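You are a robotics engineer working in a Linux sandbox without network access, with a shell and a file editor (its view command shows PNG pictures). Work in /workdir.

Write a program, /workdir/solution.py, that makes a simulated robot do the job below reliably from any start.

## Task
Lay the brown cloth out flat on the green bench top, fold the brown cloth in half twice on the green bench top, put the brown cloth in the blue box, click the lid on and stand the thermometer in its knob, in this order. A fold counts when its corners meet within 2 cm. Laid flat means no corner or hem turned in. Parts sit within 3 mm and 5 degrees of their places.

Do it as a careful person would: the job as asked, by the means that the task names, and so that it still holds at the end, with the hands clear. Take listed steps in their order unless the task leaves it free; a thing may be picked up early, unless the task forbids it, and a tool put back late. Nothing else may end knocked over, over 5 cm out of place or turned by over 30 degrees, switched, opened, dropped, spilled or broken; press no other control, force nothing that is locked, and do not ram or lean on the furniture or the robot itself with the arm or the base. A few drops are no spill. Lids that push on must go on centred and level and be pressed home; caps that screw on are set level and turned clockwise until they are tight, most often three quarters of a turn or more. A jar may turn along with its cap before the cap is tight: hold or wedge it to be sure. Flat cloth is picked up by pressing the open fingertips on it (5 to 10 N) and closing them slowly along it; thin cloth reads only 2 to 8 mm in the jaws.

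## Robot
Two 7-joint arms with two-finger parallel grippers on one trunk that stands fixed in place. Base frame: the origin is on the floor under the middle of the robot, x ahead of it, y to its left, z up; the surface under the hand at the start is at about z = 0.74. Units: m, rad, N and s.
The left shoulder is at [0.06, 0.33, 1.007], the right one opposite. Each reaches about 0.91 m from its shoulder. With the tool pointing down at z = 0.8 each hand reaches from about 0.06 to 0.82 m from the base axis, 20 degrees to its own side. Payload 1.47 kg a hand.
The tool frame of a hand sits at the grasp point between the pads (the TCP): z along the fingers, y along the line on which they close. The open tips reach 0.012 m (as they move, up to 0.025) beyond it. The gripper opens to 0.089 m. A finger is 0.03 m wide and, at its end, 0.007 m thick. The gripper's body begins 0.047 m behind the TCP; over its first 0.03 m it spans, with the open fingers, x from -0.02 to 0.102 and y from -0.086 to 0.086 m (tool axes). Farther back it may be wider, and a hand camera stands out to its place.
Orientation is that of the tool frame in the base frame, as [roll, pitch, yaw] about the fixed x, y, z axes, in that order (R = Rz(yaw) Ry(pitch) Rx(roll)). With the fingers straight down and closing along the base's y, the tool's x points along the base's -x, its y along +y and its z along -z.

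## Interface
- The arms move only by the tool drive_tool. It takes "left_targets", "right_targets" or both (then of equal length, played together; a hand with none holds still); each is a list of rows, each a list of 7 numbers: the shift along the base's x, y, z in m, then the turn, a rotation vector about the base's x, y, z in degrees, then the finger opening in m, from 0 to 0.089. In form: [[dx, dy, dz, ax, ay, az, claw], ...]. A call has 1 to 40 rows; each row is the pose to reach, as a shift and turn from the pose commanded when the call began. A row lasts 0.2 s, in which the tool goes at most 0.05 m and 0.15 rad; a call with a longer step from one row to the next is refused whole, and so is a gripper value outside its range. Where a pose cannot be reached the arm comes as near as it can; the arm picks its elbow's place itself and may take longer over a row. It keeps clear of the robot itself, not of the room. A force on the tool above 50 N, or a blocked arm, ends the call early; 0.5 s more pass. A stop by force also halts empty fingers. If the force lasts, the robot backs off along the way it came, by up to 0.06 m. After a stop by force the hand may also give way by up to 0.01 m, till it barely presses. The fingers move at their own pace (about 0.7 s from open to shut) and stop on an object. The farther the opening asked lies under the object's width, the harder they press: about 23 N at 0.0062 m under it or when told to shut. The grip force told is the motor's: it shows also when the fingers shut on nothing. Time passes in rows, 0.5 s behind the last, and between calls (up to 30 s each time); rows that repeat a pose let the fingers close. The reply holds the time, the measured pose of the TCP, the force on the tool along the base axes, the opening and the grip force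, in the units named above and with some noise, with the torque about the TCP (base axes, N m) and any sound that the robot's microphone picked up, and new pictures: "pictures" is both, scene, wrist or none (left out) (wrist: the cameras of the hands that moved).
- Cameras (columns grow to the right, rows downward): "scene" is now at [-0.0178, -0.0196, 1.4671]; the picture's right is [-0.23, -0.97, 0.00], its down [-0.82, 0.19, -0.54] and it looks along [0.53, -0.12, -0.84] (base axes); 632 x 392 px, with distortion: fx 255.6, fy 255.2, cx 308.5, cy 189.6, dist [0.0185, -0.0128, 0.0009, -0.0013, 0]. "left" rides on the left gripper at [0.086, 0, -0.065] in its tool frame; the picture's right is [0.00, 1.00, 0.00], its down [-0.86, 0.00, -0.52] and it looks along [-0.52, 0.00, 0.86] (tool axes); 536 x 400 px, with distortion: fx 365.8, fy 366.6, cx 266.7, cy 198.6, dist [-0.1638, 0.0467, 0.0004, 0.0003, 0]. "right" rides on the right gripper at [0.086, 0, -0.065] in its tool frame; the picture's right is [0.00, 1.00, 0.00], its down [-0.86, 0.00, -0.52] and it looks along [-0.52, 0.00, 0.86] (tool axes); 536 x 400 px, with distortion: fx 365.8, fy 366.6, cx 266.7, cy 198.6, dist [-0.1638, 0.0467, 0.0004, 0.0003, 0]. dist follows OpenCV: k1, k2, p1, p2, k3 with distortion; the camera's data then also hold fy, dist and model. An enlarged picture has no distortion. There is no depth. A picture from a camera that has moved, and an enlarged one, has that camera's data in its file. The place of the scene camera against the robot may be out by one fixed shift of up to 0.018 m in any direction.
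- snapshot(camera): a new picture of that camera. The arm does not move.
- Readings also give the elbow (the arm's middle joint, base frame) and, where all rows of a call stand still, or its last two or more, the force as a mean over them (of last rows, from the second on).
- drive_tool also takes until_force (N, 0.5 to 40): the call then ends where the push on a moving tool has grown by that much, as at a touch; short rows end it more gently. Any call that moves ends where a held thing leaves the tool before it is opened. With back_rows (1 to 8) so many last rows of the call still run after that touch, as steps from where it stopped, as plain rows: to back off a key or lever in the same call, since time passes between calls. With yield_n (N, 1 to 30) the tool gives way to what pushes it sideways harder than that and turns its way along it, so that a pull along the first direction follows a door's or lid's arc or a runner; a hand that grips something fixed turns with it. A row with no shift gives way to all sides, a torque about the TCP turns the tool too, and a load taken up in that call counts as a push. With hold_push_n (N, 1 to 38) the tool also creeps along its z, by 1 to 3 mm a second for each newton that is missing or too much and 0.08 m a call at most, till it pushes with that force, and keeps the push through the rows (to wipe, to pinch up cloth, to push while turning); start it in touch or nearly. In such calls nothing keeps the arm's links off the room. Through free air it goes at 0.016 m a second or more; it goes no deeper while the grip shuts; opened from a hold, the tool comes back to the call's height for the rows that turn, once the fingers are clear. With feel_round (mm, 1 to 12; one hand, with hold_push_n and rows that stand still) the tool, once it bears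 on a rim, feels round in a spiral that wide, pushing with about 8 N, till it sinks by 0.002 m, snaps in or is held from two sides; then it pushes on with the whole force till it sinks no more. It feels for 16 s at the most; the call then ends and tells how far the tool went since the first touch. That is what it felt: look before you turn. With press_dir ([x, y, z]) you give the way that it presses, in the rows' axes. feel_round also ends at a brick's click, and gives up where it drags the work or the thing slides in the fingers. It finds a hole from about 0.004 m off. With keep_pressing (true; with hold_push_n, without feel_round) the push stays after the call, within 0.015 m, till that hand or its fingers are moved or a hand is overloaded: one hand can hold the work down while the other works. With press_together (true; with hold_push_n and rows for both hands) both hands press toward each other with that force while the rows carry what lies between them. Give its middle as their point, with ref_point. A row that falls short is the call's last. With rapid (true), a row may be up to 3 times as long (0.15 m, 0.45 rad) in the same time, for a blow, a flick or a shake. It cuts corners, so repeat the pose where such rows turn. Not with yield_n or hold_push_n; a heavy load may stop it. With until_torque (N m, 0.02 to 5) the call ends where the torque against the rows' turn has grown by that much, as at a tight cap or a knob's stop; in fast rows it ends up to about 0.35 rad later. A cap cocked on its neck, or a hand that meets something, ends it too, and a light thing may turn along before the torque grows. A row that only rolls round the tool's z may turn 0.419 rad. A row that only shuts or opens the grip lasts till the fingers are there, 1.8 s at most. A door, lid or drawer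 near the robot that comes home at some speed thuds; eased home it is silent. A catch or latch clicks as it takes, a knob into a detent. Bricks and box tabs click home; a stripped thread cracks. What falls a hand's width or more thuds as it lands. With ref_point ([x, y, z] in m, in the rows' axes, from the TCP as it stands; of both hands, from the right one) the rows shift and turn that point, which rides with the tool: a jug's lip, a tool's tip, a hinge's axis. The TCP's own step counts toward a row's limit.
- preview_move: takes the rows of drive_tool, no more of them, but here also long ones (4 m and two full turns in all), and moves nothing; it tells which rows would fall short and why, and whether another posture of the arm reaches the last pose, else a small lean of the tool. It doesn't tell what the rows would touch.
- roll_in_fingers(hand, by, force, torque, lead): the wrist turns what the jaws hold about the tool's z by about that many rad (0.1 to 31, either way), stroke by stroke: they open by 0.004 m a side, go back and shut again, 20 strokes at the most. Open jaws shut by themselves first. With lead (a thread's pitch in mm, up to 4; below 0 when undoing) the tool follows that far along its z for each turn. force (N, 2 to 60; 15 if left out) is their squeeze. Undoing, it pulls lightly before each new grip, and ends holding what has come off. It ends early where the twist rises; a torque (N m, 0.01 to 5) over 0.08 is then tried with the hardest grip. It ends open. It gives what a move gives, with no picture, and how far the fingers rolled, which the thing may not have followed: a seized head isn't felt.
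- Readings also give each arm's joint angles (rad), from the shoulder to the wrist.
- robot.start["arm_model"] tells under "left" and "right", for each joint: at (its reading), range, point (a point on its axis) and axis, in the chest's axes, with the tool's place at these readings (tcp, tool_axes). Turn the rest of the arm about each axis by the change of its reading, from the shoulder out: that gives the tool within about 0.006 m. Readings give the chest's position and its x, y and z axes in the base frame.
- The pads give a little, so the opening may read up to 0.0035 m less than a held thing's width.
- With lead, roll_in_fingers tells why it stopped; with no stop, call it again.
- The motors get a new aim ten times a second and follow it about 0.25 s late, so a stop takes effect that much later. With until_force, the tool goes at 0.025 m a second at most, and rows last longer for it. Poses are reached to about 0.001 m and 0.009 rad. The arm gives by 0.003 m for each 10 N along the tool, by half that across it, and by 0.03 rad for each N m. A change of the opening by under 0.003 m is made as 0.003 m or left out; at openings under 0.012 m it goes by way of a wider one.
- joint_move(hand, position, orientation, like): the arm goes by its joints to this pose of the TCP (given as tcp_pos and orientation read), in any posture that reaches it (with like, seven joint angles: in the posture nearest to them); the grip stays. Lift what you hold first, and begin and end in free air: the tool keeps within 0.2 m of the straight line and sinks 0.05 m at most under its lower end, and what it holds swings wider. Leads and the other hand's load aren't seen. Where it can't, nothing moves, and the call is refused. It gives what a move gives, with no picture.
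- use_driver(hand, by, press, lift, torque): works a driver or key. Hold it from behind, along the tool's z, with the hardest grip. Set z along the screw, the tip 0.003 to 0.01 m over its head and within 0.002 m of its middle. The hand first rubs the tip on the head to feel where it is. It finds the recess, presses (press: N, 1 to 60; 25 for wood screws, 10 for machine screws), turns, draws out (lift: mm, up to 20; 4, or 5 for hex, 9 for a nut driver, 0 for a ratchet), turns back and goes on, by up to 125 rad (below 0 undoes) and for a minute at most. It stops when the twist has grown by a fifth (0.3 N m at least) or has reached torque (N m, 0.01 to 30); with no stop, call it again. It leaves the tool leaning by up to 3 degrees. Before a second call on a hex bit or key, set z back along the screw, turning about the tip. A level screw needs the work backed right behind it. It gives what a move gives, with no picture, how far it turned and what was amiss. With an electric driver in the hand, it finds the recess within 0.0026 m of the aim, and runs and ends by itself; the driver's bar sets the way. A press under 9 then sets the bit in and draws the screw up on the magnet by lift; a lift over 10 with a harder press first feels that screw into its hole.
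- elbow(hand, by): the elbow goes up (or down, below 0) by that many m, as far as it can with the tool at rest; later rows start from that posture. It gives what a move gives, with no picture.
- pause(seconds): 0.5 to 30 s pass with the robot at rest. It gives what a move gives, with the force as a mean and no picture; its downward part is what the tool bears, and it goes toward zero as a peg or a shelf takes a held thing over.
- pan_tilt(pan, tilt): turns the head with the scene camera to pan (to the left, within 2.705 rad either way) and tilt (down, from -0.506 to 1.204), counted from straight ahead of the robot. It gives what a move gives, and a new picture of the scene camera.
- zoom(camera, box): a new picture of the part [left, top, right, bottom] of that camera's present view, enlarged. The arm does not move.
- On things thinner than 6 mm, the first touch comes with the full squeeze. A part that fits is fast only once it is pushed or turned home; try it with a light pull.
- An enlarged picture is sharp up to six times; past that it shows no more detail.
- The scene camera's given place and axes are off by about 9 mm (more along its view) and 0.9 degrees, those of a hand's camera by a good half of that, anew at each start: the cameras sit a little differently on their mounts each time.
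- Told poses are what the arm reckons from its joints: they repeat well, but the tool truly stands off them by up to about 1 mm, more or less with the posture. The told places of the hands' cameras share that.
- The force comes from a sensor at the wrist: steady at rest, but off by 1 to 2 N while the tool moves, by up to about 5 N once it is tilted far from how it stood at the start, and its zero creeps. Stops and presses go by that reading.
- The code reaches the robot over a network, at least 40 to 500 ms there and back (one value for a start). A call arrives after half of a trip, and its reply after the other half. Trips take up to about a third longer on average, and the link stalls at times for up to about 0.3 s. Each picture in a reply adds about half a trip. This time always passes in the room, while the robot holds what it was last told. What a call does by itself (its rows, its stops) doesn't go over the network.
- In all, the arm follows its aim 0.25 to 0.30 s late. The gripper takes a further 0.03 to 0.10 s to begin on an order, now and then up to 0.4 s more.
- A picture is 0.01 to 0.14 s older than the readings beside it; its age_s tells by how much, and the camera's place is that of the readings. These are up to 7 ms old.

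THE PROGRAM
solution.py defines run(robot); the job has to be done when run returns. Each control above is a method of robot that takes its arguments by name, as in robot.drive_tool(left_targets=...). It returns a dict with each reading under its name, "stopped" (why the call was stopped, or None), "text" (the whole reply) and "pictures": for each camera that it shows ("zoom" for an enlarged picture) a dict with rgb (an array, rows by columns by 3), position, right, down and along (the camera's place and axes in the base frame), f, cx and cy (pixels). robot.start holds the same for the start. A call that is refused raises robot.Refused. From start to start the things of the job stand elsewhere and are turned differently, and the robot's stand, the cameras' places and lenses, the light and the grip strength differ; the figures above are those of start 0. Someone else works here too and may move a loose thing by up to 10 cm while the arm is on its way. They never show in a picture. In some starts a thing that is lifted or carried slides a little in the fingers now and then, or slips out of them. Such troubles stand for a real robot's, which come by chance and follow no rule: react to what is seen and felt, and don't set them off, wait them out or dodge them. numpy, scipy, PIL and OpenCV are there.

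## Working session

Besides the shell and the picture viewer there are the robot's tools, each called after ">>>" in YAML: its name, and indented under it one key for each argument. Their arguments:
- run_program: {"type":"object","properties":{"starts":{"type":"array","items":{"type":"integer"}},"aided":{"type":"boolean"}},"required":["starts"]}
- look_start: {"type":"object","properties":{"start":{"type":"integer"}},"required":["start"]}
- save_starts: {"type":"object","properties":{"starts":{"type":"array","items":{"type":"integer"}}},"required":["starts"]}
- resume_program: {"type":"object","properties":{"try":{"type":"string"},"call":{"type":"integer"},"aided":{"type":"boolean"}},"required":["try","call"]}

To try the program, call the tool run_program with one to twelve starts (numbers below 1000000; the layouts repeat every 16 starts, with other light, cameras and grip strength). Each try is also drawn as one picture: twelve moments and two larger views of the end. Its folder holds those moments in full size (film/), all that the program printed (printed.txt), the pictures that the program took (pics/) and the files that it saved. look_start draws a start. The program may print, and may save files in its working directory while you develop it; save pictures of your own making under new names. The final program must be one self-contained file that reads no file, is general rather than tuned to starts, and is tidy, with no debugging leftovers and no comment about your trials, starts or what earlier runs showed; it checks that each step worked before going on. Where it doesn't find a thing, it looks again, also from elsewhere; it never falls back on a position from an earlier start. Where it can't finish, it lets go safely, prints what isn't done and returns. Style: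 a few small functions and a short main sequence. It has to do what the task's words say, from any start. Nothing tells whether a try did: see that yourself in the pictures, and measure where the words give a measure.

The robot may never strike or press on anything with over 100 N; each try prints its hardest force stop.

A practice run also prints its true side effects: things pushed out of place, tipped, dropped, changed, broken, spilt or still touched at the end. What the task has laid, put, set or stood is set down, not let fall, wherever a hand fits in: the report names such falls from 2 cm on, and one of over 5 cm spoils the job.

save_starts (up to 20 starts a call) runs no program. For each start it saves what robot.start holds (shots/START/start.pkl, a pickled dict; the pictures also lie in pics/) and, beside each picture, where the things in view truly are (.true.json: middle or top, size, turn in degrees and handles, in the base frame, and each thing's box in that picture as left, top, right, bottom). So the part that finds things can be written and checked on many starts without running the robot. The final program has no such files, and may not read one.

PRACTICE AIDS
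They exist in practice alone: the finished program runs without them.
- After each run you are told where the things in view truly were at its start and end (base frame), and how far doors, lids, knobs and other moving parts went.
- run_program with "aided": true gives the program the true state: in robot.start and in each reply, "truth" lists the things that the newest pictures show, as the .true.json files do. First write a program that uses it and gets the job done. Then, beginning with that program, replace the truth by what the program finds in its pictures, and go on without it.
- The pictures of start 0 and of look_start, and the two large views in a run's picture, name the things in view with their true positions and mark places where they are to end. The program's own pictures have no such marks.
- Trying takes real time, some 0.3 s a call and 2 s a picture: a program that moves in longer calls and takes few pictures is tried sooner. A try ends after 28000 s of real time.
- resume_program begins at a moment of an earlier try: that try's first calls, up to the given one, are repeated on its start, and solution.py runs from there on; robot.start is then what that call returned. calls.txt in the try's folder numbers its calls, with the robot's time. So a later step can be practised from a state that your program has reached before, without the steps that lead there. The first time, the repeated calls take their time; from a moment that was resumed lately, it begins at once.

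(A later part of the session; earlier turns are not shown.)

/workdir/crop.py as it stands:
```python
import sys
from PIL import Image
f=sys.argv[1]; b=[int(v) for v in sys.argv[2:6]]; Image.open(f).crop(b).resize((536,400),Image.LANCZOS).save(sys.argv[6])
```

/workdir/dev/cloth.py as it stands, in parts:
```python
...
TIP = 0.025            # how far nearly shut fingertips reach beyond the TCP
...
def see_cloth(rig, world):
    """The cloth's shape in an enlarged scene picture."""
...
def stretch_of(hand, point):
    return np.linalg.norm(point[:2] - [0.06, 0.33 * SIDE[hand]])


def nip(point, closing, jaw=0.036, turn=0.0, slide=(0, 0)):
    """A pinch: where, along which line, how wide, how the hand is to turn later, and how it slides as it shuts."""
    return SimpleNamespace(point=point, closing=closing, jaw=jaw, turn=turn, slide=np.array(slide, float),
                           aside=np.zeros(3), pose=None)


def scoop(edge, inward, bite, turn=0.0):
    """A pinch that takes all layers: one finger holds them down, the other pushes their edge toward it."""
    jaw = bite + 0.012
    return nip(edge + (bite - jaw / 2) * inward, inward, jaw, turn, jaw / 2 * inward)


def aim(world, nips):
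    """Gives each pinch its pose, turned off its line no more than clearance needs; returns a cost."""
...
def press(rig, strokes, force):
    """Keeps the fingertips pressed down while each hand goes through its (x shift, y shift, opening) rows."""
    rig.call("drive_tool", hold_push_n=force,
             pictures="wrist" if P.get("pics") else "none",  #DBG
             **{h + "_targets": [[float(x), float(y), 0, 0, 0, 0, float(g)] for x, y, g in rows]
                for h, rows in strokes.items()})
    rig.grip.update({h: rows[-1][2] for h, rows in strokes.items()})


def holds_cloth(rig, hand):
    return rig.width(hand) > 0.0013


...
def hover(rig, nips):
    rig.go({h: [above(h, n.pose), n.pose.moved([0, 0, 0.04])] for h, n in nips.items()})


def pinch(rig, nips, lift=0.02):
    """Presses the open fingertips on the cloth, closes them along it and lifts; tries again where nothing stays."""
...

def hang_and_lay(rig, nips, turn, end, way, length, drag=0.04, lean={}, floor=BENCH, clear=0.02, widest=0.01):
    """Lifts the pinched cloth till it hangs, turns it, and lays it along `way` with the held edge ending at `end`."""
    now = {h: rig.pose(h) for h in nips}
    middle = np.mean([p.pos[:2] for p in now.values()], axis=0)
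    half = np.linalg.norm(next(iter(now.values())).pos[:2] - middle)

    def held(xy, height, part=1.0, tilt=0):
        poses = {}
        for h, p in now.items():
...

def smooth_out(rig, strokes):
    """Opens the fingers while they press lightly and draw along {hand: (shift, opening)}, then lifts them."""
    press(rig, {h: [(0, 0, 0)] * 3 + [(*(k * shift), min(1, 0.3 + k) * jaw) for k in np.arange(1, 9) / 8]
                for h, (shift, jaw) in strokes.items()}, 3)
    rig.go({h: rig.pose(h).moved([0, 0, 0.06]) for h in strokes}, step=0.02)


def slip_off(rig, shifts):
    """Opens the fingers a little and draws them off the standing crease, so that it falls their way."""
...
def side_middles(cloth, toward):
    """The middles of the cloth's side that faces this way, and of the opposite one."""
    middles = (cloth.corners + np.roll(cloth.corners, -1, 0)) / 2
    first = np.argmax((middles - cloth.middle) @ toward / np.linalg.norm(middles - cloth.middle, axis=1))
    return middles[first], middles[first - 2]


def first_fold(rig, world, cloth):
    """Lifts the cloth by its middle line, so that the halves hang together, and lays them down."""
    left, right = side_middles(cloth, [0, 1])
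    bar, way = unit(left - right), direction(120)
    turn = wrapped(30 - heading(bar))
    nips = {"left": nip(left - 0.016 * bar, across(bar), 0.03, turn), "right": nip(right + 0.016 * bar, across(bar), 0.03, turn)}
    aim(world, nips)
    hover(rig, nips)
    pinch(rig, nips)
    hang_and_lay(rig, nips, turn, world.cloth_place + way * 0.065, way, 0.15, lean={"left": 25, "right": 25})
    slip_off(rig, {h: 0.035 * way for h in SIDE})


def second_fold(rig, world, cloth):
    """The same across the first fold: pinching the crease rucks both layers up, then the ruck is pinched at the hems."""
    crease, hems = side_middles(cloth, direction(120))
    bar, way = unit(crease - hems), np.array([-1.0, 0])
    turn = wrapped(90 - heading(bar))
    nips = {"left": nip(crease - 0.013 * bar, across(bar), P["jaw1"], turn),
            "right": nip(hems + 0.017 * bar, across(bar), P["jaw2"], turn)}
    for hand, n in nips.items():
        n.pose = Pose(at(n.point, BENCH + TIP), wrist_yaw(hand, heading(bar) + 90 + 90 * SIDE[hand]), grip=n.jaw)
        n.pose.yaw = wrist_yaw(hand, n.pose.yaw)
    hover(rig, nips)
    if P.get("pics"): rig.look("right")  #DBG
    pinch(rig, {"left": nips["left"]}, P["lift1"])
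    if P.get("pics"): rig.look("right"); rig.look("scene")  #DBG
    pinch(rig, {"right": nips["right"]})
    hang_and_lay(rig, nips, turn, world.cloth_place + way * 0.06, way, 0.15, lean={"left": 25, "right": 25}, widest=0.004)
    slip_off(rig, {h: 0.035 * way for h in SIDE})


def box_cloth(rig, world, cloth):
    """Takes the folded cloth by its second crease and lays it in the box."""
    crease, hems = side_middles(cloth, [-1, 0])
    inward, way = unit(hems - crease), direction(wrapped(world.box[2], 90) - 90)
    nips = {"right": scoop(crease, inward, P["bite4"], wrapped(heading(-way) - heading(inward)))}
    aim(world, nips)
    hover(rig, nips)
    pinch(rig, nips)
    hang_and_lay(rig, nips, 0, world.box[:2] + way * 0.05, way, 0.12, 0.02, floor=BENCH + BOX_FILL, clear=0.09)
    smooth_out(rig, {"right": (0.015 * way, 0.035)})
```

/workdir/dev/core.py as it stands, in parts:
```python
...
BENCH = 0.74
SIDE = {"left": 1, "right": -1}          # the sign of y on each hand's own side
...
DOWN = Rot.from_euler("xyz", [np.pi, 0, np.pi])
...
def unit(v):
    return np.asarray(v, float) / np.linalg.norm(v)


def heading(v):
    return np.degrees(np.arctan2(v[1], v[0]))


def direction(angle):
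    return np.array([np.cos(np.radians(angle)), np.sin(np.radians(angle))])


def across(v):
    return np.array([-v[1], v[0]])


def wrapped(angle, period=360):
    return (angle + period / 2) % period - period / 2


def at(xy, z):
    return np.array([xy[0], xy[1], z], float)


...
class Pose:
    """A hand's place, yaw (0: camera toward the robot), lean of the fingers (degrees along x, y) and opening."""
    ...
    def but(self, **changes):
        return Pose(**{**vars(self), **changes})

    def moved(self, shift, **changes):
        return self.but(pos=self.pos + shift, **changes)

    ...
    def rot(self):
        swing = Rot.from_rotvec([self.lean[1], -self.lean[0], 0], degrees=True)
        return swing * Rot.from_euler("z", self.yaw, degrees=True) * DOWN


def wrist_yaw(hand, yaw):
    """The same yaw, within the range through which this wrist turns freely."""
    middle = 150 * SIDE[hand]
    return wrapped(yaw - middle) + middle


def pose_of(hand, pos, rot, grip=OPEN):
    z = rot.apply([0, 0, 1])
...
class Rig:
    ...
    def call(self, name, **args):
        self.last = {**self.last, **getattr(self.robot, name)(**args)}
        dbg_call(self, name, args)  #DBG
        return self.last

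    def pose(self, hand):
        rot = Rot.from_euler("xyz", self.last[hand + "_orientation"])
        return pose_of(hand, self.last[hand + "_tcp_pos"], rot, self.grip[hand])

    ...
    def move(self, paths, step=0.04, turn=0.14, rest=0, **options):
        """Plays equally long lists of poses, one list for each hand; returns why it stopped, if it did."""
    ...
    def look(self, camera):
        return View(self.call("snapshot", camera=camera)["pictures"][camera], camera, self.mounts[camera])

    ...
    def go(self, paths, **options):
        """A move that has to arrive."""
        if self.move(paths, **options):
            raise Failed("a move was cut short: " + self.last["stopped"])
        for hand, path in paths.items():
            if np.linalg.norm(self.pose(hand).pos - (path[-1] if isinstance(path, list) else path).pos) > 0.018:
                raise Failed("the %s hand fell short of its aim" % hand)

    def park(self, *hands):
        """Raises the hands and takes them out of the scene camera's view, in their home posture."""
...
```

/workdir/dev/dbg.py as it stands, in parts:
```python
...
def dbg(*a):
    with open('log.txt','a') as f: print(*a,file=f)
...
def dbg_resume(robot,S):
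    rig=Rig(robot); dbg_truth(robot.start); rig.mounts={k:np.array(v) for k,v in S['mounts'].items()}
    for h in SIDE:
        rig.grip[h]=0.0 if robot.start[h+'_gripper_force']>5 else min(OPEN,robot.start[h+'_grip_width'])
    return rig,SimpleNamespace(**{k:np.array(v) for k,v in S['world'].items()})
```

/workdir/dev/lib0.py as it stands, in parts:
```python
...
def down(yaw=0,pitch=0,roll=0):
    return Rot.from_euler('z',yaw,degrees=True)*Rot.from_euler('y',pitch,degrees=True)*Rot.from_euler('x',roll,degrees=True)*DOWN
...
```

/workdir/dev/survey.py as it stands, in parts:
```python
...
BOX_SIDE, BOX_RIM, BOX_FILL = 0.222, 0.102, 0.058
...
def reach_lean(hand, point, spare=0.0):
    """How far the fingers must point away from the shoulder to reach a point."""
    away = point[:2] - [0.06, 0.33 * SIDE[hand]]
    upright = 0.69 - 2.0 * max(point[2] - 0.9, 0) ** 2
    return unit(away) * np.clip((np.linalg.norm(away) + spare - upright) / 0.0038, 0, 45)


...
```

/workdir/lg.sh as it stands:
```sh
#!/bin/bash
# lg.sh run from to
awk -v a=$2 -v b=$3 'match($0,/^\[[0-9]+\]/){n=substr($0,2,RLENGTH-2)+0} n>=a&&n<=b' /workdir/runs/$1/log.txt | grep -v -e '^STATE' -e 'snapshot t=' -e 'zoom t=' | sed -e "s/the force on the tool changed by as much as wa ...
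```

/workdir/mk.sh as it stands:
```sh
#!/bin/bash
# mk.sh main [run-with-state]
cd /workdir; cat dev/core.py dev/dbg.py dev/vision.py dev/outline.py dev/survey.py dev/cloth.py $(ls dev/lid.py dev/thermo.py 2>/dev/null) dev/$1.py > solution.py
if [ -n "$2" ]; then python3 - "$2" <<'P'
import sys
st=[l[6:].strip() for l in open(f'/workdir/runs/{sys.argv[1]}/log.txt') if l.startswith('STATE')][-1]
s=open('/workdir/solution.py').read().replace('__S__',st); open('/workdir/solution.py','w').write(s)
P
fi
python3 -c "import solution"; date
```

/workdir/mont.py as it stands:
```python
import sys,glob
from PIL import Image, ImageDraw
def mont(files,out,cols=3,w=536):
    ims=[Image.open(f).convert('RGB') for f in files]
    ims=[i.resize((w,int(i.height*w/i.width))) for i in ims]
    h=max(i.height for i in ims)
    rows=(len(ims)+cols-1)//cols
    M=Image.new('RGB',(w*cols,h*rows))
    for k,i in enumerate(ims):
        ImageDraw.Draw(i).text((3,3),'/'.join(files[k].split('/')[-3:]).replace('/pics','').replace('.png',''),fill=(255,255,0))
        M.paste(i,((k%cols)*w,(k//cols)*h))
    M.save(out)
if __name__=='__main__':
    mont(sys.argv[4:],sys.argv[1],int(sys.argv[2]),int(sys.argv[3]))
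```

View /workdir/pics/a.png

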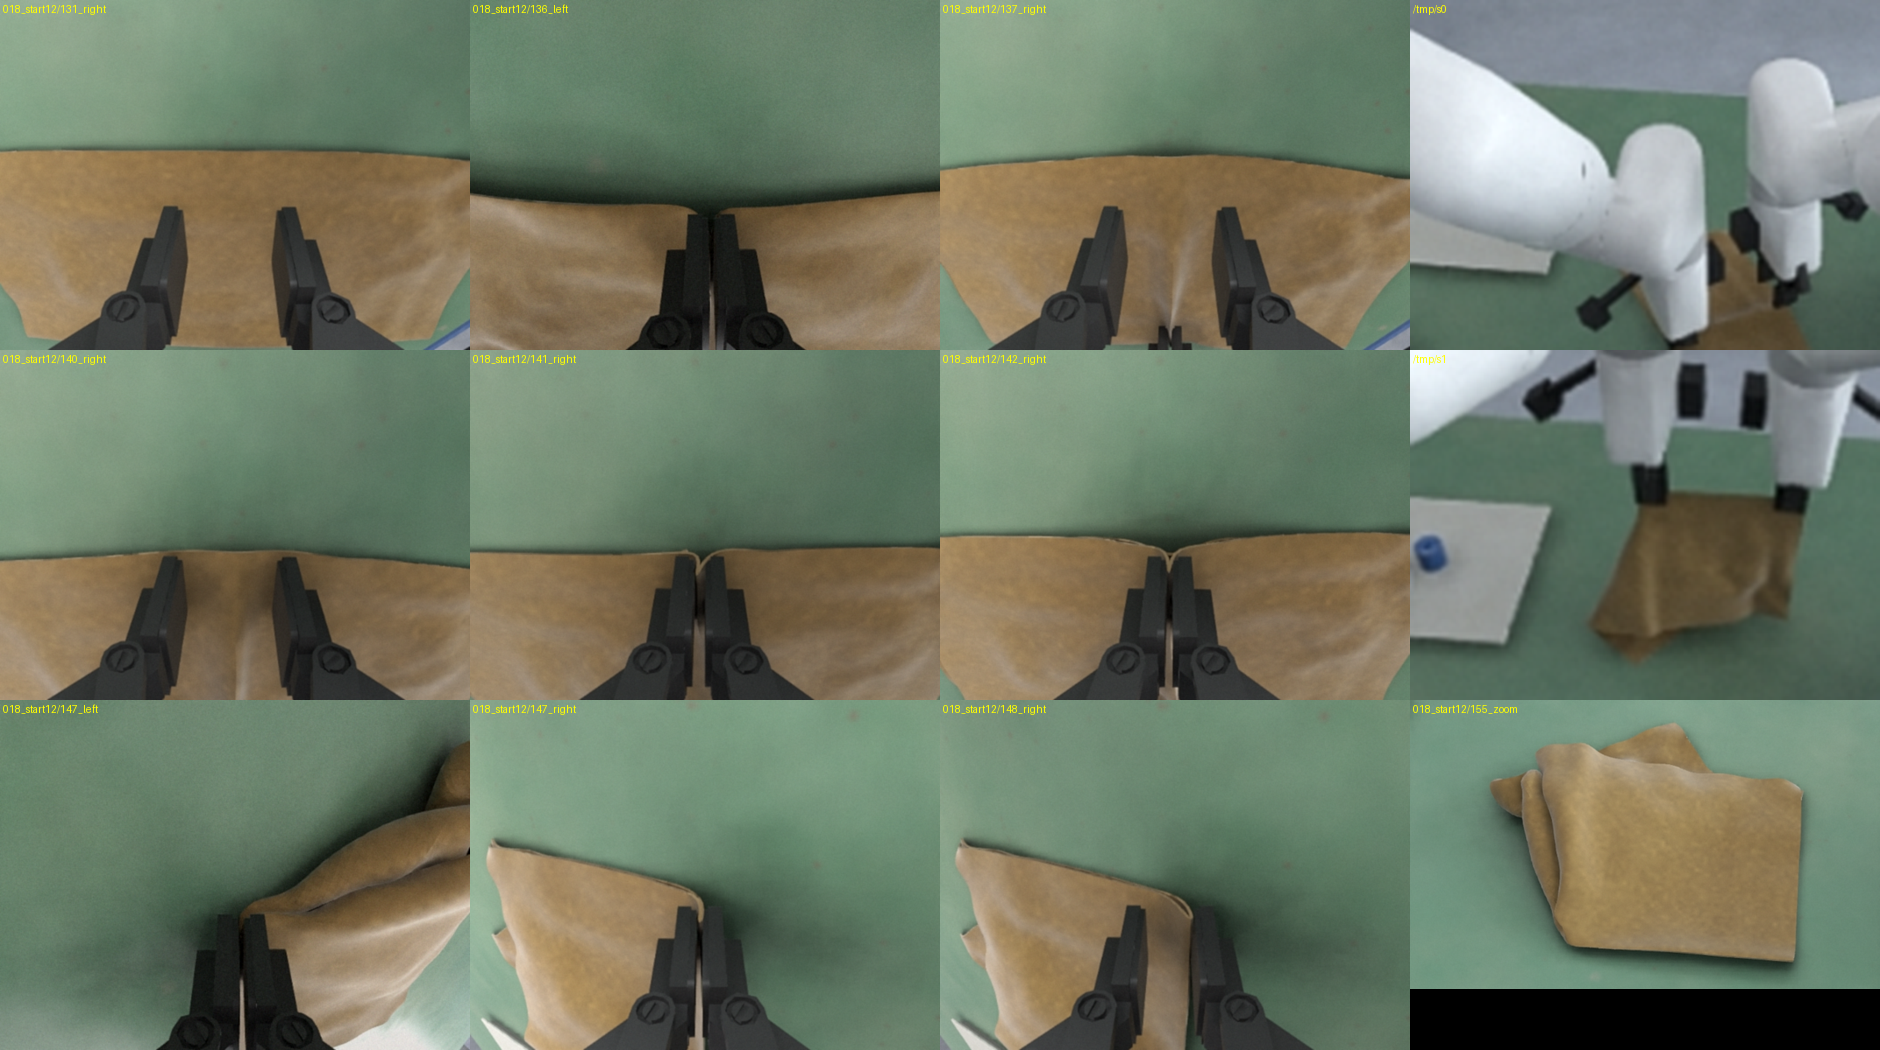

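```bash
cd /workdir && python3 - <<'E'
s=open('dev/core.py').read()
s=s.replace('''        return swing * Rot.from_euler("z", self.yaw, degrees=True) * DOWN
''','''        return swing * Rot.from_euler("z", self.yaw, degrees=True) * DOWN

    def point(self, local):
        """Where a point given in the tool's axes is."""
        return self.pos + self.rot.apply(local)

    def placing(self, local, goal):
        """This pose shifted so that a point given in the tool's axes is at the goal."""
        return self.moved(goal - self.point(local))
''')
open('dev/core.py','w').write(s)
s=open('dev/cloth.py').read()
a=s.index('def hang_and_lay'); b=s.index('def smooth_out')
s=s[:a]+'''def hang_and_lay(rig, nips, turn, end, way, length, drag=0.04, lean=0, floor=BENCH, clear=0.02, widest=0.01):
    """Lifts the pinched cloth till it hangs, turns it, and lays it along `way` with the held edge ending at `end`."""
    now = {h: rig.pose(h) for h in nips}
    grips = {h: p.point([0, 0, TIP])[:2] for h, p in now.items()}
    middle = np.mean(list(grips.values()), axis=0)
    half = max(np.linalg.norm(next(iter(grips.values())) - middle) - 0.002, 0)

    def held(xy, height, part=1.0, trail=0):
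        poses = {}
        for h, p in now.items():
            tip = at(xy + half * direction(heading(grips[h] - middle) + part * turn), floor + height)
            slant = reach_lean(h, tip + [0, 0, TIP])
            slant = slant - way * max(0, trail + slant @ way) * (trail > 0)
            poses[h] = Pose(tip, p.yaw + part * nips[h].turn, slant, 0.0).placing([0, 0, TIP], tip)
        return poses

    def through(*steps):
        return {h: [s[h] for s in steps] for h in now}

    top, low = length + clear, BENCH - floor
    while drag > 0.03 and any(stretch_of(h, p.pos) > 0.755 for h, p in held(end - way * (length + drag), top).items()):
        drag -= 0.01
    start = end - way * (length + drag)
    rig.go(through(held(middle, low + 0.04, 0), held(middle, top - 0.04, 0),
                   *[held(middle + k * (start - middle), top, k) for k in (0.25, 0.5, 0.75, 1)]), step=0.025, rest=2)
    if not all(holds_cloth(rig, h) for h in now):
        dbg("LOST")  #DBG
    elif len(now) > 1:
        half += widest + 0.002
        rig.move(held(start, top), step=0.005, until_force=2.5)
        half = np.linalg.norm(np.subtract(*[rig.pose(h).point([0, 0, TIP]) for h in now])) / 2 - 0.002
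        dbg("half", half)  #DBG
    if P.get("pics"): rig.look("scene")  #DBG
    rig.go(through(held(start + way * 0.01, length - 0.015), held(start + way * (drag - 0.02), length - 0.025),
                   held(end - way * 0.03, 0.022, trail=lean), held(end, 0.007, trail=lean)), step=0.02,
           pictures="wrist" if P.get("pics") else "none",  #DBG
           )


'''+s[b:]
a=s.index('def first_fold'); b=s.index('def box_cloth')
s=s[:a]+'''def first_fold(rig, world, cloth):
    """Lifts the cloth by its middle line, so that the halves hang together, and lays them down."""
    left, right = side_middles(cloth, [0, 1])
    bar, way = unit(left - right), direction(120)
    turn, off = wrapped(30 - heading(bar)), -P["strip"] / 2 * across(bar)
    nips = {"left": nip(left + off - 0.016 * bar, across(bar), 0.036, turn),
            "right": nip(right + off + 0.016 * bar, across(bar), 0.036, turn)}
    aim(world, nips)
    hover(rig, nips)
    pinch(rig, nips)
    hang_and_lay(rig, nips, turn, world.cloth_place + way * 0.055, way, 0.15, lean=25)
    slip_off(rig, {h: 0.035 * way for h in SIDE})


def second_fold(rig, world, cloth):
    """The same across the first fold; one corner of the right fingertips takes the lower layer where it shows."""
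    crease, hems = side_middles(cloth, direction(120))
    bar, way = unit(crease - hems), np.array([-1.0, 0])
    turn = wrapped(90 - heading(bar))
    nips = {"left": nip(crease - 0.013 * bar, across(bar), 0.04, turn), "right": nip(hems, across(bar), 0.04, turn)}
    nips["left"].pose = Pose(at(nips["left"].point, BENCH + TIP), wrist_yaw("left", heading(bar) + 180), grip=0.04)
    nips["right"].pose = Pose([0, 0, 0], wrist_yaw("right", heading(bar)), P["tilt"] * bar, 0.04).placing(
        [0.015, 0, TIP], at(hems + P["inset"] * bar, BENCH))
    hover(rig, nips)
    if P.get("pics"): rig.look("right")  #DBG
    pinch(rig, nips)
    hang_and_lay(rig, nips, turn, world.cloth_place + way * 0.05, way, 0.15, lean=25, widest=0.004)
    slip_off(rig, {h: 0.035 * way for h in SIDE})


'''+s[b:]
s=s.replace('''    rig.call("drive_tool", hold_push_n=force,
''','''    rig.call("drive_tool", hold_push_n=force, press_dir=[0, 0, -1],
''')
open('dev/cloth.py','w').write(s)
E
cat > dev/e10.py <<'E'


P=dict(strip=0.009,tilt=12,inset=0.001,bite4=0.04,pics=True,clean=19,doubt=13,drag=0.10)
def run(robot):
    rig,world=dbg_resume(robot,__S__)
    cloth=see_cloth(rig,world)
    for step in (first_fold,second_fold,box_cloth):
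        step(rig,world,cloth); rig.park()
        cloth=see_cloth(rig,world)
        c=np.array(TRUTH['brown cloth']['own_corners'])
        if step!=first_fold and max(np.linalg.norm(a-b) for a in c for b in c)>0.035: break
    print('real',_time.time()-_T0)
E
./mk.sh e10 015_start12; sed -n '80,86p' runs/016_start12/calls.txt
```

```text
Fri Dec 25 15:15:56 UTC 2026
80 214.6 s drive_tool
81 216.1 s drive_tool
82 220.3 s drive_tool
83 220.5 s snapshot
84 220.8 s zoom
85 224.9 s drive_tool
86 226.6 s drive_tool
```

>>> resume_program:
  try: "015_start12"
  call: 71
  aided: true

```text
start 12: the program ran to its end; ended at 321 s after 48 calls; force stops 0; side effects: none; picture: runs/019_start12/film.png
truly, at the start (base frame, m): brown cloth middle [0.55, 0.034, 0.756], its own corners [[0.599, 0.068, 0.741], [0.645, 0.004, 0.741], [0.436, -0.078, 0.743], [0.498, 0.145, 0.742]], 32% lying open; green bench top top [0.7, 0.05, 0.74], turned -90.0 degrees; blue box top [0.57, -0.275, 0.798], turned -90.0 degrees; thermometer middle [0.478, 0.463, 0.76], turned 168.0 degrees; white lid middle [0.755, 0.235, 0.76], turned -170.0 degrees; thermometer stand middle [0.43, 0.375, 0.758], turned -90.0 degrees; blue box middle [0.57, -0.275, 0.791], turned -90.0 degrees
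truly, at the end (base frame, m): brown cloth middle [0.574, -0.281, 0.81], its own corners [[0.664, -0.221, 0.799], [0.647, -0.216, 0.8], [0.659, -0.254, 0.799], [0.65, -0.247, 0.801]], 21% lying open; green bench top top [0.7, 0.05, 0.74], turned -90.0 degrees; blue box top [0.57, -0.275, 0.798], turned -90.0 degrees; thermometer middle [0.478, 0.463, 0.76], turned 168.0 degrees; white lid middle [0.736, 0.435, 0.76], turned -180.0 degrees; thermometer stand middle [0.43, 0.375, 0.758], turned -90.0 degrees; blue box middle [0.57, -0.275, 0.791], turned -90.0 degrees
real 305.70095920562744
```

```bash
cd /workdir; ./lg.sh 019_start12 0 60 260 | grep -v "reset_posture\|park "; ls runs/019_start12/pics | grep png | tr '\n' ' '
```

```text
   TRUE cloth  [[0.398,0.253,0.755],[0.717,0.249,0.741],[0.716,-0.073,0.746],[0.39,-0.064,0.741]] 1.0 0.755
   SEEN sides [0.3281 0.3277 0.3277 0.3228] blunt [0.0031 0.0016 0.004  0.0093] ragged 0.0064 area 1.039
[4] go<hover<first_fold  t=199.7 | l [0.5582,0.2395,0.8053] y90 l[0,0] F[0.1,0.1,-0.3] w0.0355 | r [0.557,-0.0542,0.8052] y-90 l[0,0] F[-0.1,-0.4,-0.4] w0.0355
[5] go<pinch<first_fold  t=201.3 | l [0.5594,0.2383,0.7702] y90 l[0,0] F[0.3,0.1,0.1] w0.0355 | r [0.5576,-0.0542,0.77] y-90 l[0,0] F[0.3,-0.2,-0.2] w0.0355
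[6] press<pinch<first_fold  t=203.4 | l [0.5599,0.2384,0.766] y90 l[0,0] F[-0.8,0.1,7.1] w0.0359 | r [0.5594,-0.0535,0.7653] y-90 l[0,0] F[-0.2,-1.4,7.5] w0.0359
[7] press<pinch<first_fold  t=212.0 | l [0.5602,0.2375,0.7664] y90 l[0,0] F[-1.4,0.9,9.3] w0.0023 | r [0.5595,-0.0523,0.7655] y-90 l[1,0] F[-0.2,-0.4,7.0] w0.0031
[8] pinch<first_fold  t=213.5 | l [0.5587,0.2388,0.7815] y90 l[0,0] F[0.1,0.0,-0.2] w0.0023 | r [0.558,-0.0537,0.7801] y-90 l[0,0] F[0.2,-0.5,-0.5] w0.0027
[9] go<hang_and_lay<first_fold  t=218.8 | l [0.7424,0.043,0.9342] y30 l[14,-6] F[-0.3,0.1,-0.5] w0.0023 | r [0.4988,-0.1035,0.9349] y-150 l[0,0] F[0.3,-0.2,-0.5] w0.0027
[10] hang_and_lay<first_fold  t=220.3 | l [0.7473,0.0449,0.9339] y30 l[16,-7] F[-1.0,-0.6,-0.2] w0.0023 | r [0.4936,-0.1075,0.9353] y-150 l[0,0] F[1.4,0.3,-0.4] w0.0027 stopped in row 3 (left hand): FORCE
half 0.14815051932908163
[12] go<hang_and_lay<first_fold  t=225.1 | l [0.6522,0.2172,0.7696] y30 l[12,-21] F[-0.1,0.3,-0.4] w0.0023 | r [0.3944,0.0672,0.7695] y-150 l[13,-22] F[0.6,-0.6,-0.3] w0.0027
[13] go<slip_off<first_fold  t=227.1 | l [0.652,0.2176,0.7699] y30 l[12,-22] F[0.3,0.4,-0.5] w0.0183 | r [0.3944,0.0673,0.7696] y-150 l[13,-22] F[0.7,-0.8,-0.4] w0.0179
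[14] go<slip_off<first_fold  t=229.6 | l [0.6342,0.2472,0.8297] y30 l[13,-22] F[0.0,0.6,-0.4] w0.0183 | r [0.3776,0.0976,0.8298] y-150 l[13,-22] F[0.5,-0.7,-0.5] w0.0179
   TRUE cloth  [[0.744,0.092,0.741],[0.738,0.085,0.741],[0.46,-0.078,0.748],[0.467,-0.073,0.741]] 0.51 0.751
   SEEN sides [0.1611 0.3329 0.1598 0.3315] blunt [0.0038 0.0029 0.0074 0.0016] ragged 0.0070 area 0.521
[19] go<hover<second_fold  t=243.4 | l [0.5292,0.1313,0.8052] y301 l[0,0] F[0.1,0.1,-0.3] w0.0406 | r [0.5989,0.0128,0.8073] y-240 l[-6,10] F[0.0,-0.3,-0.3] w0.0402
[21] go<pinch<second_fold  t=245.2 | l [0.5289,0.1314,0.7706] y300 l[0,0] F[0.3,0.1,0.2] w0.0406 | r [0.5987,0.0139,0.7732] y-239 l[-6,10] F[-0.4,-0.5,-0.1] w0.0402
[22] press<pinch<second_fold  t=247.4 | l [0.531,0.1307,0.7663] y300 l[0,0] F[-1.6,0.8,8.4] w0.041 | r [0.6005,0.015,0.7675] y-239 l[-6,10] F[-1.2,-0.9,8.4] w0.0406
[23] press<pinch<second_fold  t=255.9 | l [0.5317,0.1304,0.7669] y300 l[1,-1] F[-0.3,-0.4,7.4] w0.0023 | r [0.6016,0.0155,0.7687] y-239 l[-6,11] F[0.8,0.2,8.0] w0.0062
[24] pinch<second_fold  t=258.3 | l [0.529,0.1313,0.7818] y300 l[0,0] F[0.4,-0.2,-0.2] w0.0023 | r [0.5978,0.0133,0.7802] y-239 l[-6,10] F[-0.3,0.5,-0.3] w0.0051
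[25] go<hang_and_lay<second_fold  t=262.6 | l [0.6973,0.1492,0.9347] y270 l[0,0] F[0.2,0.3,-0.5] w0.002 | r [0.6925,0.02,0.9353] y-270 l[9,5] F[0.0,-0.4,-0.3] w0.0039
[26] hang_and_lay<second_fold  t=264.1 | l [0.6961,0.1517,0.9341] y270 l[0,0] F[0.2,-1.4,-0.3] w0.002 | r [0.6915,0.017,0.935] y-270 l[8,5] F[-0.2,0.7,-0.2] w0.0039 stopped in row 2 (right hand): FORCE
half 0.06434208411882052
[28] go<hang_and_lay<second_fold  t=268.1 | l [0.4963,0.1504,0.7707] y270 l[25,0] F[-0.1,-0.1,0.4] w0.002 | r [0.497,0.0215,0.7727] y-270 l[26,0] F[0.8,-0.7,4.5] w0.0043
[29] go<slip_off<second_fold  t=270.8 | l [0.4966,0.1503,0.7708] y270 l[25,0] F[-0.1,0.2,0.2] w0.0179 | r [0.4971,0.0218,0.7735] y-270 l[26,0] F[-0.1,-1.2,0.2] w0.0179
[30] go<slip_off<second_fold  t=273.4 | l [0.4616,0.1496,0.8304] y270 l[25,0] F[0.1,0.0,-0.2] w0.0179 | r [0.4611,0.0208,0.8289] y-270 l[25,0] F[-0.5,-0.9,0.5] w0.0179
   TRUE cloth  [[0.658,0.003,0.741],[0.646,-0.001,0.746],[0.648,0.007,0.741],[0.656,0.011,0.742]] 0.26 0.763
   SEEN sides [0.1689 0.1712 0.1596 0.1581] blunt [0.0002 0.0083 0.0065 0.0072] ragged 0.0073 area 0.263
[36] go<hover<box_cloth  t=290.6 | r [0.5119,0.0856,0.8071] y-90 l[0,1] F[0.3,0.1,1.0] w0.0511
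[37] go<pinch<box_cloth  t=292.1 | r [0.5117,0.0832,0.7679] y-91 l[0,0] F[0.3,-0.4,-0.2] w0.0511
[38] press<pinch<box_cloth  t=294.3 | r [0.5143,0.0839,0.7639] y-91 l[1,0] F[1.1,-1.7,7.2] w0.0523
[39] press<pinch<box_cloth  t=298.1 | r [0.5378,0.0851,0.7673] y-91 l[0,0] F[-1.8,-0.2,7.6] w0.0055
[40] pinch<box_cloth  t=299.6 | r [0.5368,0.083,0.7811] y-91 l[0,0] F[0.2,-0.5,-0.4] w0.0051
[41] go<hang_and_lay<box_cloth  t=305.2 | r [0.5693,-0.1857,1.0336] y-1 l[0,0] F[0.3,-0.4,-0.4] w0.0043
[43] go<hang_and_lay<box_cloth  t=309.5 | r [0.5695,-0.3248,0.8315] y-0 l[0,0] F[-0.1,0.5,3.2] w0.0047
[44] press<smooth_out<box_cloth  t=312.5 | r [0.5692,-0.3403,0.8268] y-0 l[0,0] F[-0.1,0.4,2.5] w0.0359
[45] go<smooth_out<box_cloth  t=314.2 | r [0.5686,-0.3403,0.8857] y-0 l[0,0] F[0.2,-0.5,-0.6] w0.0359
   TRUE cloth  [[0.664,-0.221,0.799],[0.647,-0.216,0.8],[0.659,-0.254,0.799],[0.65,-0.247,0.801]] 0.21 0.832
   SEEN sides [0.1425 0.1503 0.1787 0.1708] blunt [0.0109 0.0007 0.0041 0.0056] ragged 0.0268 area 0.254
097_scene.png 098_zoom.png 101_left.png 101_right.png 102_left.png 102_right.png 104_left.png 104_right.png 107_scene.png 108_left.png 108_right.png 109_left.png 109_right.png 114_scene.png 115_zoom.png 117_right.png 119_left.png 119_right.png 120_left.png 120_right.png 122_left.png 122_right.png 125_scene.png 126_left.png 126_right.png 127_left.png 127_right.png 133_scene.png 134_zoom.png 137_right.png 138_right.png 139_right.png 142_scene.png 143_right.png 144_right.png 148_scene.png 149_zoom.png 
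```

```bash
cd /workdir && p=runs/019_start12/pics; python3 crop.py $p/125_scene.png 220 100 354 200 /tmp/s1.png; python3 crop.py $p/142_scene.png 300 50 501 200 /tmp/s0.png; python3 mont.py pics/a.png 4 470 $p/115_zoom.png $p/117_right.png $p/119_right.png $p/120_right.png $p/122_right.png /tmp/s1.png  $p/126_right.png $p/134_zoom.png $p/137_right.png $p/138_right.png $p/139_right.png /tmp/s0.png $p/143_right.png $p/144_right.png $p/149_zoom.png $p/109_right.png
```

```text
(no output)
```

View /workdir/pics/a.png

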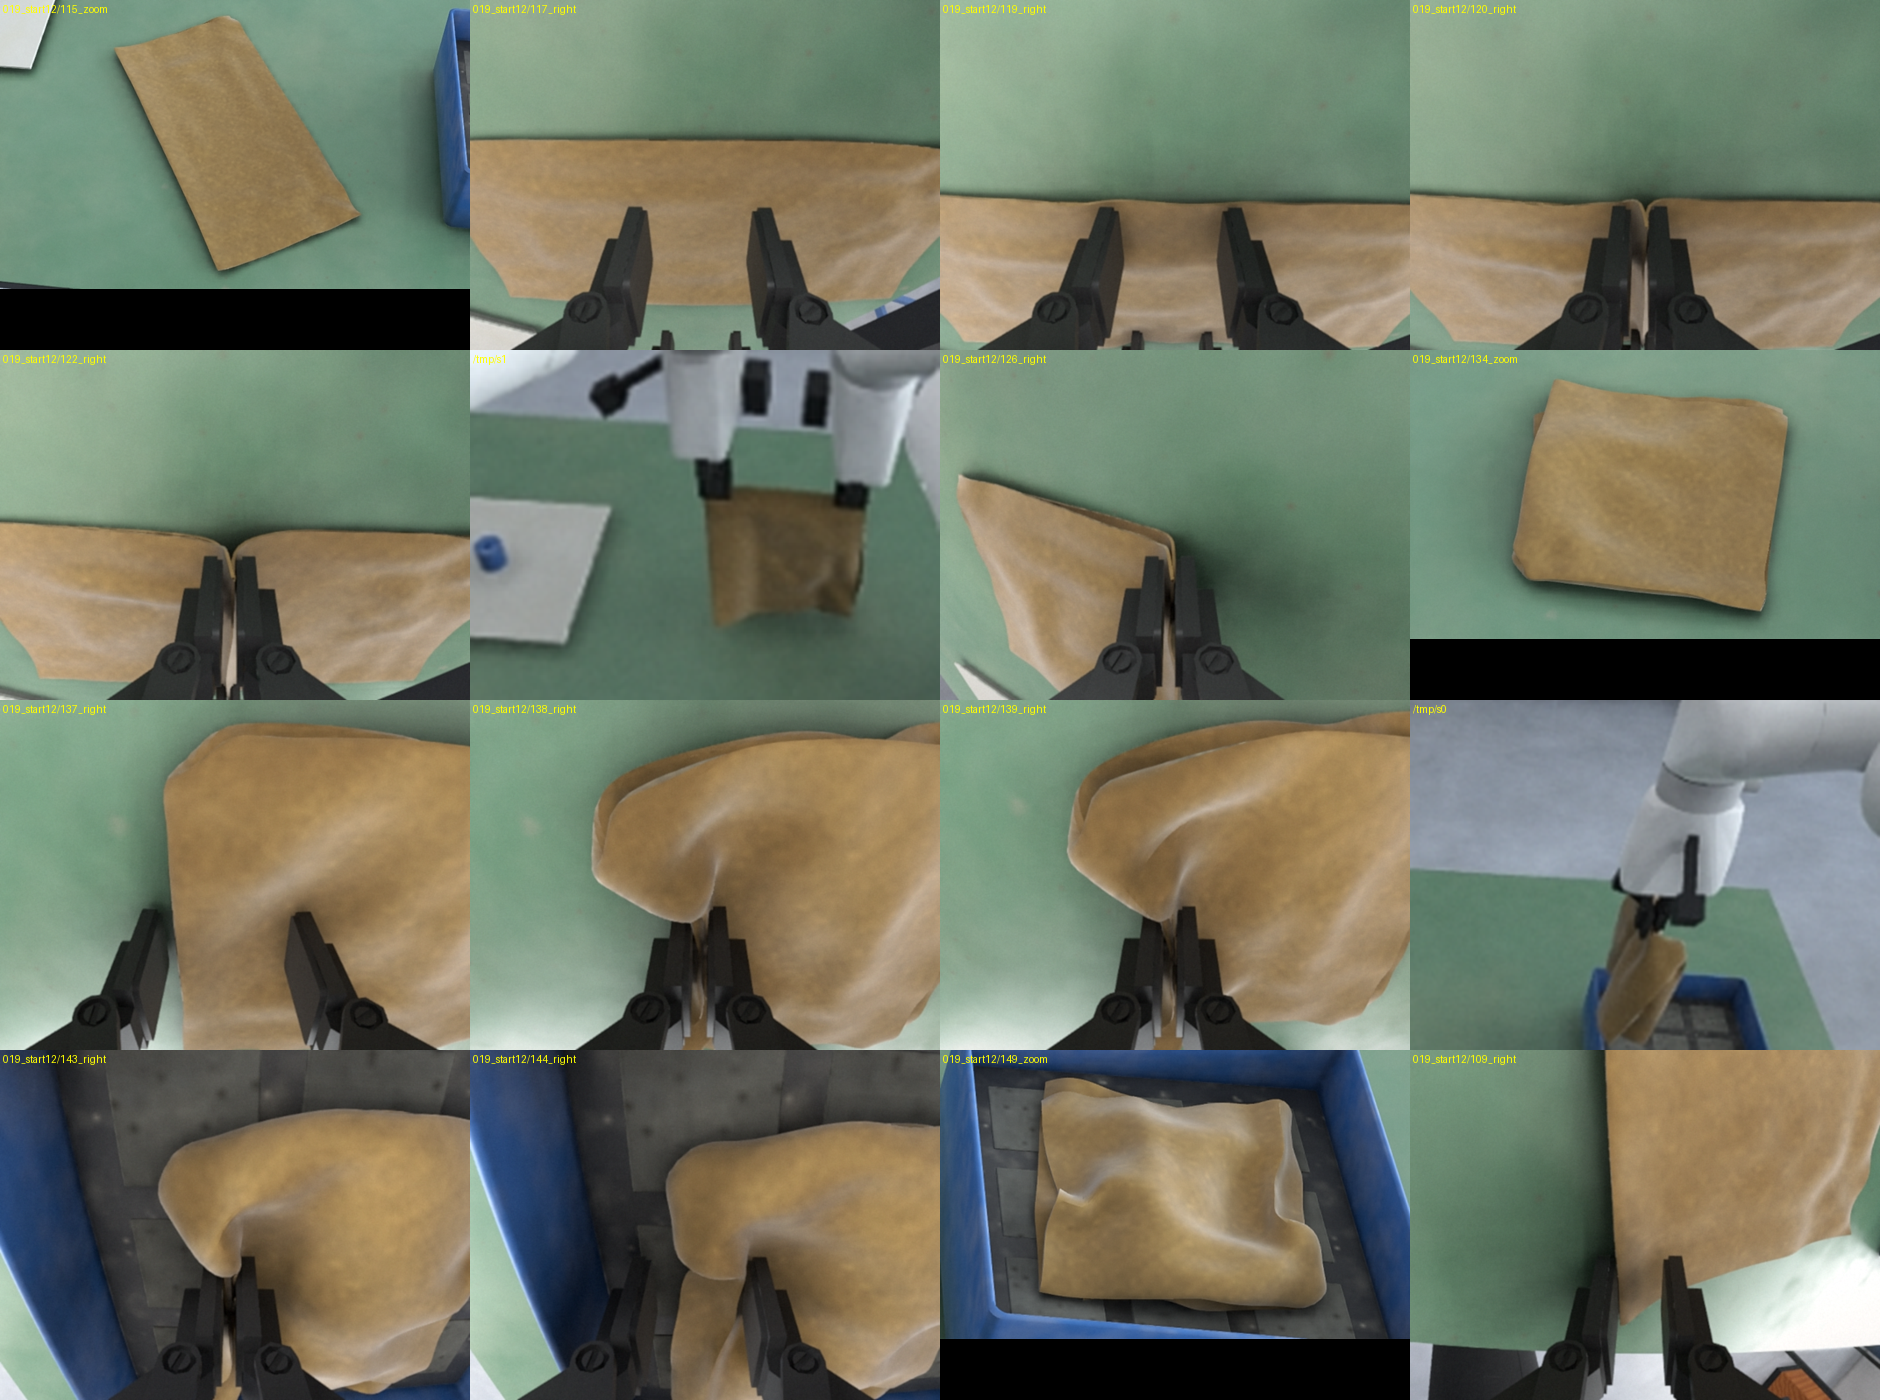

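```bash
cd /workdir && python3 - <<'E'
s=open('dev/cloth.py').read()
a=s.index('def hang_and_lay'); b=s.index('def smooth_out')
s=s[:a]+'''class Hang:
    """The cloth hanging from the hands that have pinched it; it is moved by the middle between their fingertips."""

    def __init__(self, rig, nips, turn=0.0):
        self.rig, self.nips, self.turn = rig, nips, turn
        self.yaws = {h: rig.pose(h).yaw for h in nips}
        self.middle = np.mean(self.tips(), axis=0)
        self.sides = {h: heading(tip - self.middle) for h, tip in zip(nips, self.tips())}
        self.half = max(np.linalg.norm(self.tips()[0] - self.middle) - 0.002, 0)

    def tips(self):
        return [self.rig.pose(h).point([0, 0, TIP])[:2] for h in self.nips]

    def poses(self, xy, z, part=1.0, trail=(0, 0)):
        """The hands' poses with this part of the turn made, the fingers leaning by at least `trail`."""
        poses = {}
        for hand, n in self.nips.items():
            tip = at(xy + self.half * direction(self.sides[hand] + part * self.turn), z)
            lean = reach_lean(hand, tip + [0, 0, TIP])
            if np.any(trail):
                lean = lean + trail * max(0, 1 - lean @ trail / (trail @ trail))
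            poses[hand] = Pose(tip, self.yaws[hand] + part * n.turn, lean, 0.0).placing([0, 0, TIP], tip)
        return poses

    def through(self, *steps, **options):
        """Moves through these steps; tells whether every hand still holds the cloth."""
        poses = [self.poses(*step) for step in steps]
        self.rig.go({h: [p[h] for p in poses] for h in self.nips}, **options,
                    pictures="both" if P.get("pics") else "none",  #DBG
                    )
        return all(holds_cloth(self.rig, h) for h in self.nips)

    def lift(self, goal, z):
        return self.through((self.middle, z - 0.04, 0), *[(self.middle + k * (goal - self.middle), z, k)
                                                          for k in (0.25, 0.5, 0.75, 1)], step=0.025, rest=2)

    def tauten(self, xy, z, most):
        self.half += most + 0.002
        self.rig.move(self.poses(xy, z), step=0.005, until_force=2.5)
        self.half = np.linalg.norm(np.subtract(*self.tips())) / 2 - 0.002
        dbg("half", self.half)  #DBG

    def lay(self, start, end, length, floor=BENCH, lean=0):
        """Lets the lower edge touch at `start`, drags it a little and lays the rest down toward `end`."""
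        way, drag = unit(end - start), np.linalg.norm(end - start) - length
        return self.through((start + way * 0.01, floor + length - 0.015),
                            (start + way * max(drag - 0.02, 0.02), floor + length - 0.025),
                            (end - way * 0.03, floor + 0.022, 1, -lean * way), (end, floor + 0.008, 1, -lean * way), step=0.02)


def hang_and_lay(rig, nips, turn, end, way, length, drag=0.04, lean=0, widest=0.008):
    """Lifts the pinched cloth till it hangs, turns it, and lays it along `way` with the held edge ending at `end`."""
    hang, top = Hang(rig, nips, turn), BENCH + length + 0.02
    while drag > 0.03 and any(stretch_of(h, p.pos) > 0.755 for h, p in hang.poses(end - way * (length + drag), top).items()):
        drag -= 0.01
    start = end - way * (length + drag)
    if hang.lift(start, top):
        hang.tauten(start, top, widest)
    else: dbg("LOST")  #DBG
    hang.lay(start, end, length, lean=lean)


'''+s[b:]
a=s.index('def box_cloth')
s=s[:a]+'''def box_cloth(rig, world, cloth):
    """Takes the folded cloth by its second crease and lays it in the box."""
    crease, hems = side_middles(cloth, [-1, 0])
    inward, way = unit(hems - crease), direction(wrapped(world.box[2], 90) - 90)
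    crease = crease + P["along"] * across(inward)
    nips = {"right": scoop(crease, inward, P["bite4"], wrapped(heading(-way) - heading(inward)))}
    aim(world, nips)
    n = nips["right"]
    n.pose = n.pose.but(lean=P["tilt4"] * inward).placing([0, 0, TIP], at(n.point, BENCH + n.jaw / 2 * np.radians(P["tilt4"])))
    hover(rig, nips)
    pinch(rig, nips)
    hang, middle, floor = Hang(rig, nips), world.box[:2] + P["along"] * across(-way), BENCH + BOX_FILL
    length = 0.165 - P["bite4"] / 2
    hang.lift(middle - way * 0.03, BENCH + BOX_RIM + length + 0.04)
    hang.through((middle - way * 0.03, floor + length + 0.02), (middle - way * 0.09, floor + length + 0.015), step=0.02)
    hang.lay(middle - way * 0.09, middle + way * (length - 0.078), length, floor + 0.004)
    slip_off(rig, {"right": 0.008 * way})
'''
s=s.replace('''    turn, off = wrapped(30 - heading(bar)), -P["strip"] / 2 * across(bar)
    nips = {"left": nip(left + off - 0.016 * bar, across(bar), 0.036, turn),
            "right": nip(right + off + 0.016 * bar, across(bar), 0.036, turn)}''','''    turn = wrapped(30 - heading(bar))
    nips = {"left": nip(left - 0.016 * bar, across(bar), 0.036, turn),
            "right": nip(right + 0.016 * bar, across(bar), 0.036, turn)}''')
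open('dev/cloth.py','w').write(s)
E
cat > dev/e11.py <<'E'


P=dict(tilt=12,inset=0.001,bite4=0.024,tilt4=6,along=0.0,pics=True,clean=19,doubt=13,drag=0.10)
def run(robot):
    rig,world=dbg_resume(robot,__S__)
    cloth=see_cloth(rig,world)
    box_cloth(rig,world,cloth); rig.move({'right':rig.pose('right').but(pos=[0.45,-0.5,1.0])},step=0.048)
    cloth=see_cloth(rig,world)
    print('real',_time.time()-_T0)
E
./mk.sh e11 015_start12; sed -n '100,106p' runs/019_start12/calls.txt
```

```text
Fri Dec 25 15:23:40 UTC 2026
100 273.4 s drive_tool
101 279.9 s drive_tool
102 281.9 s joint_move
103 285.6 s joint_move
104 285.8 s snapshot
105 286.1 s zoom
106 290.6 s drive_tool
```

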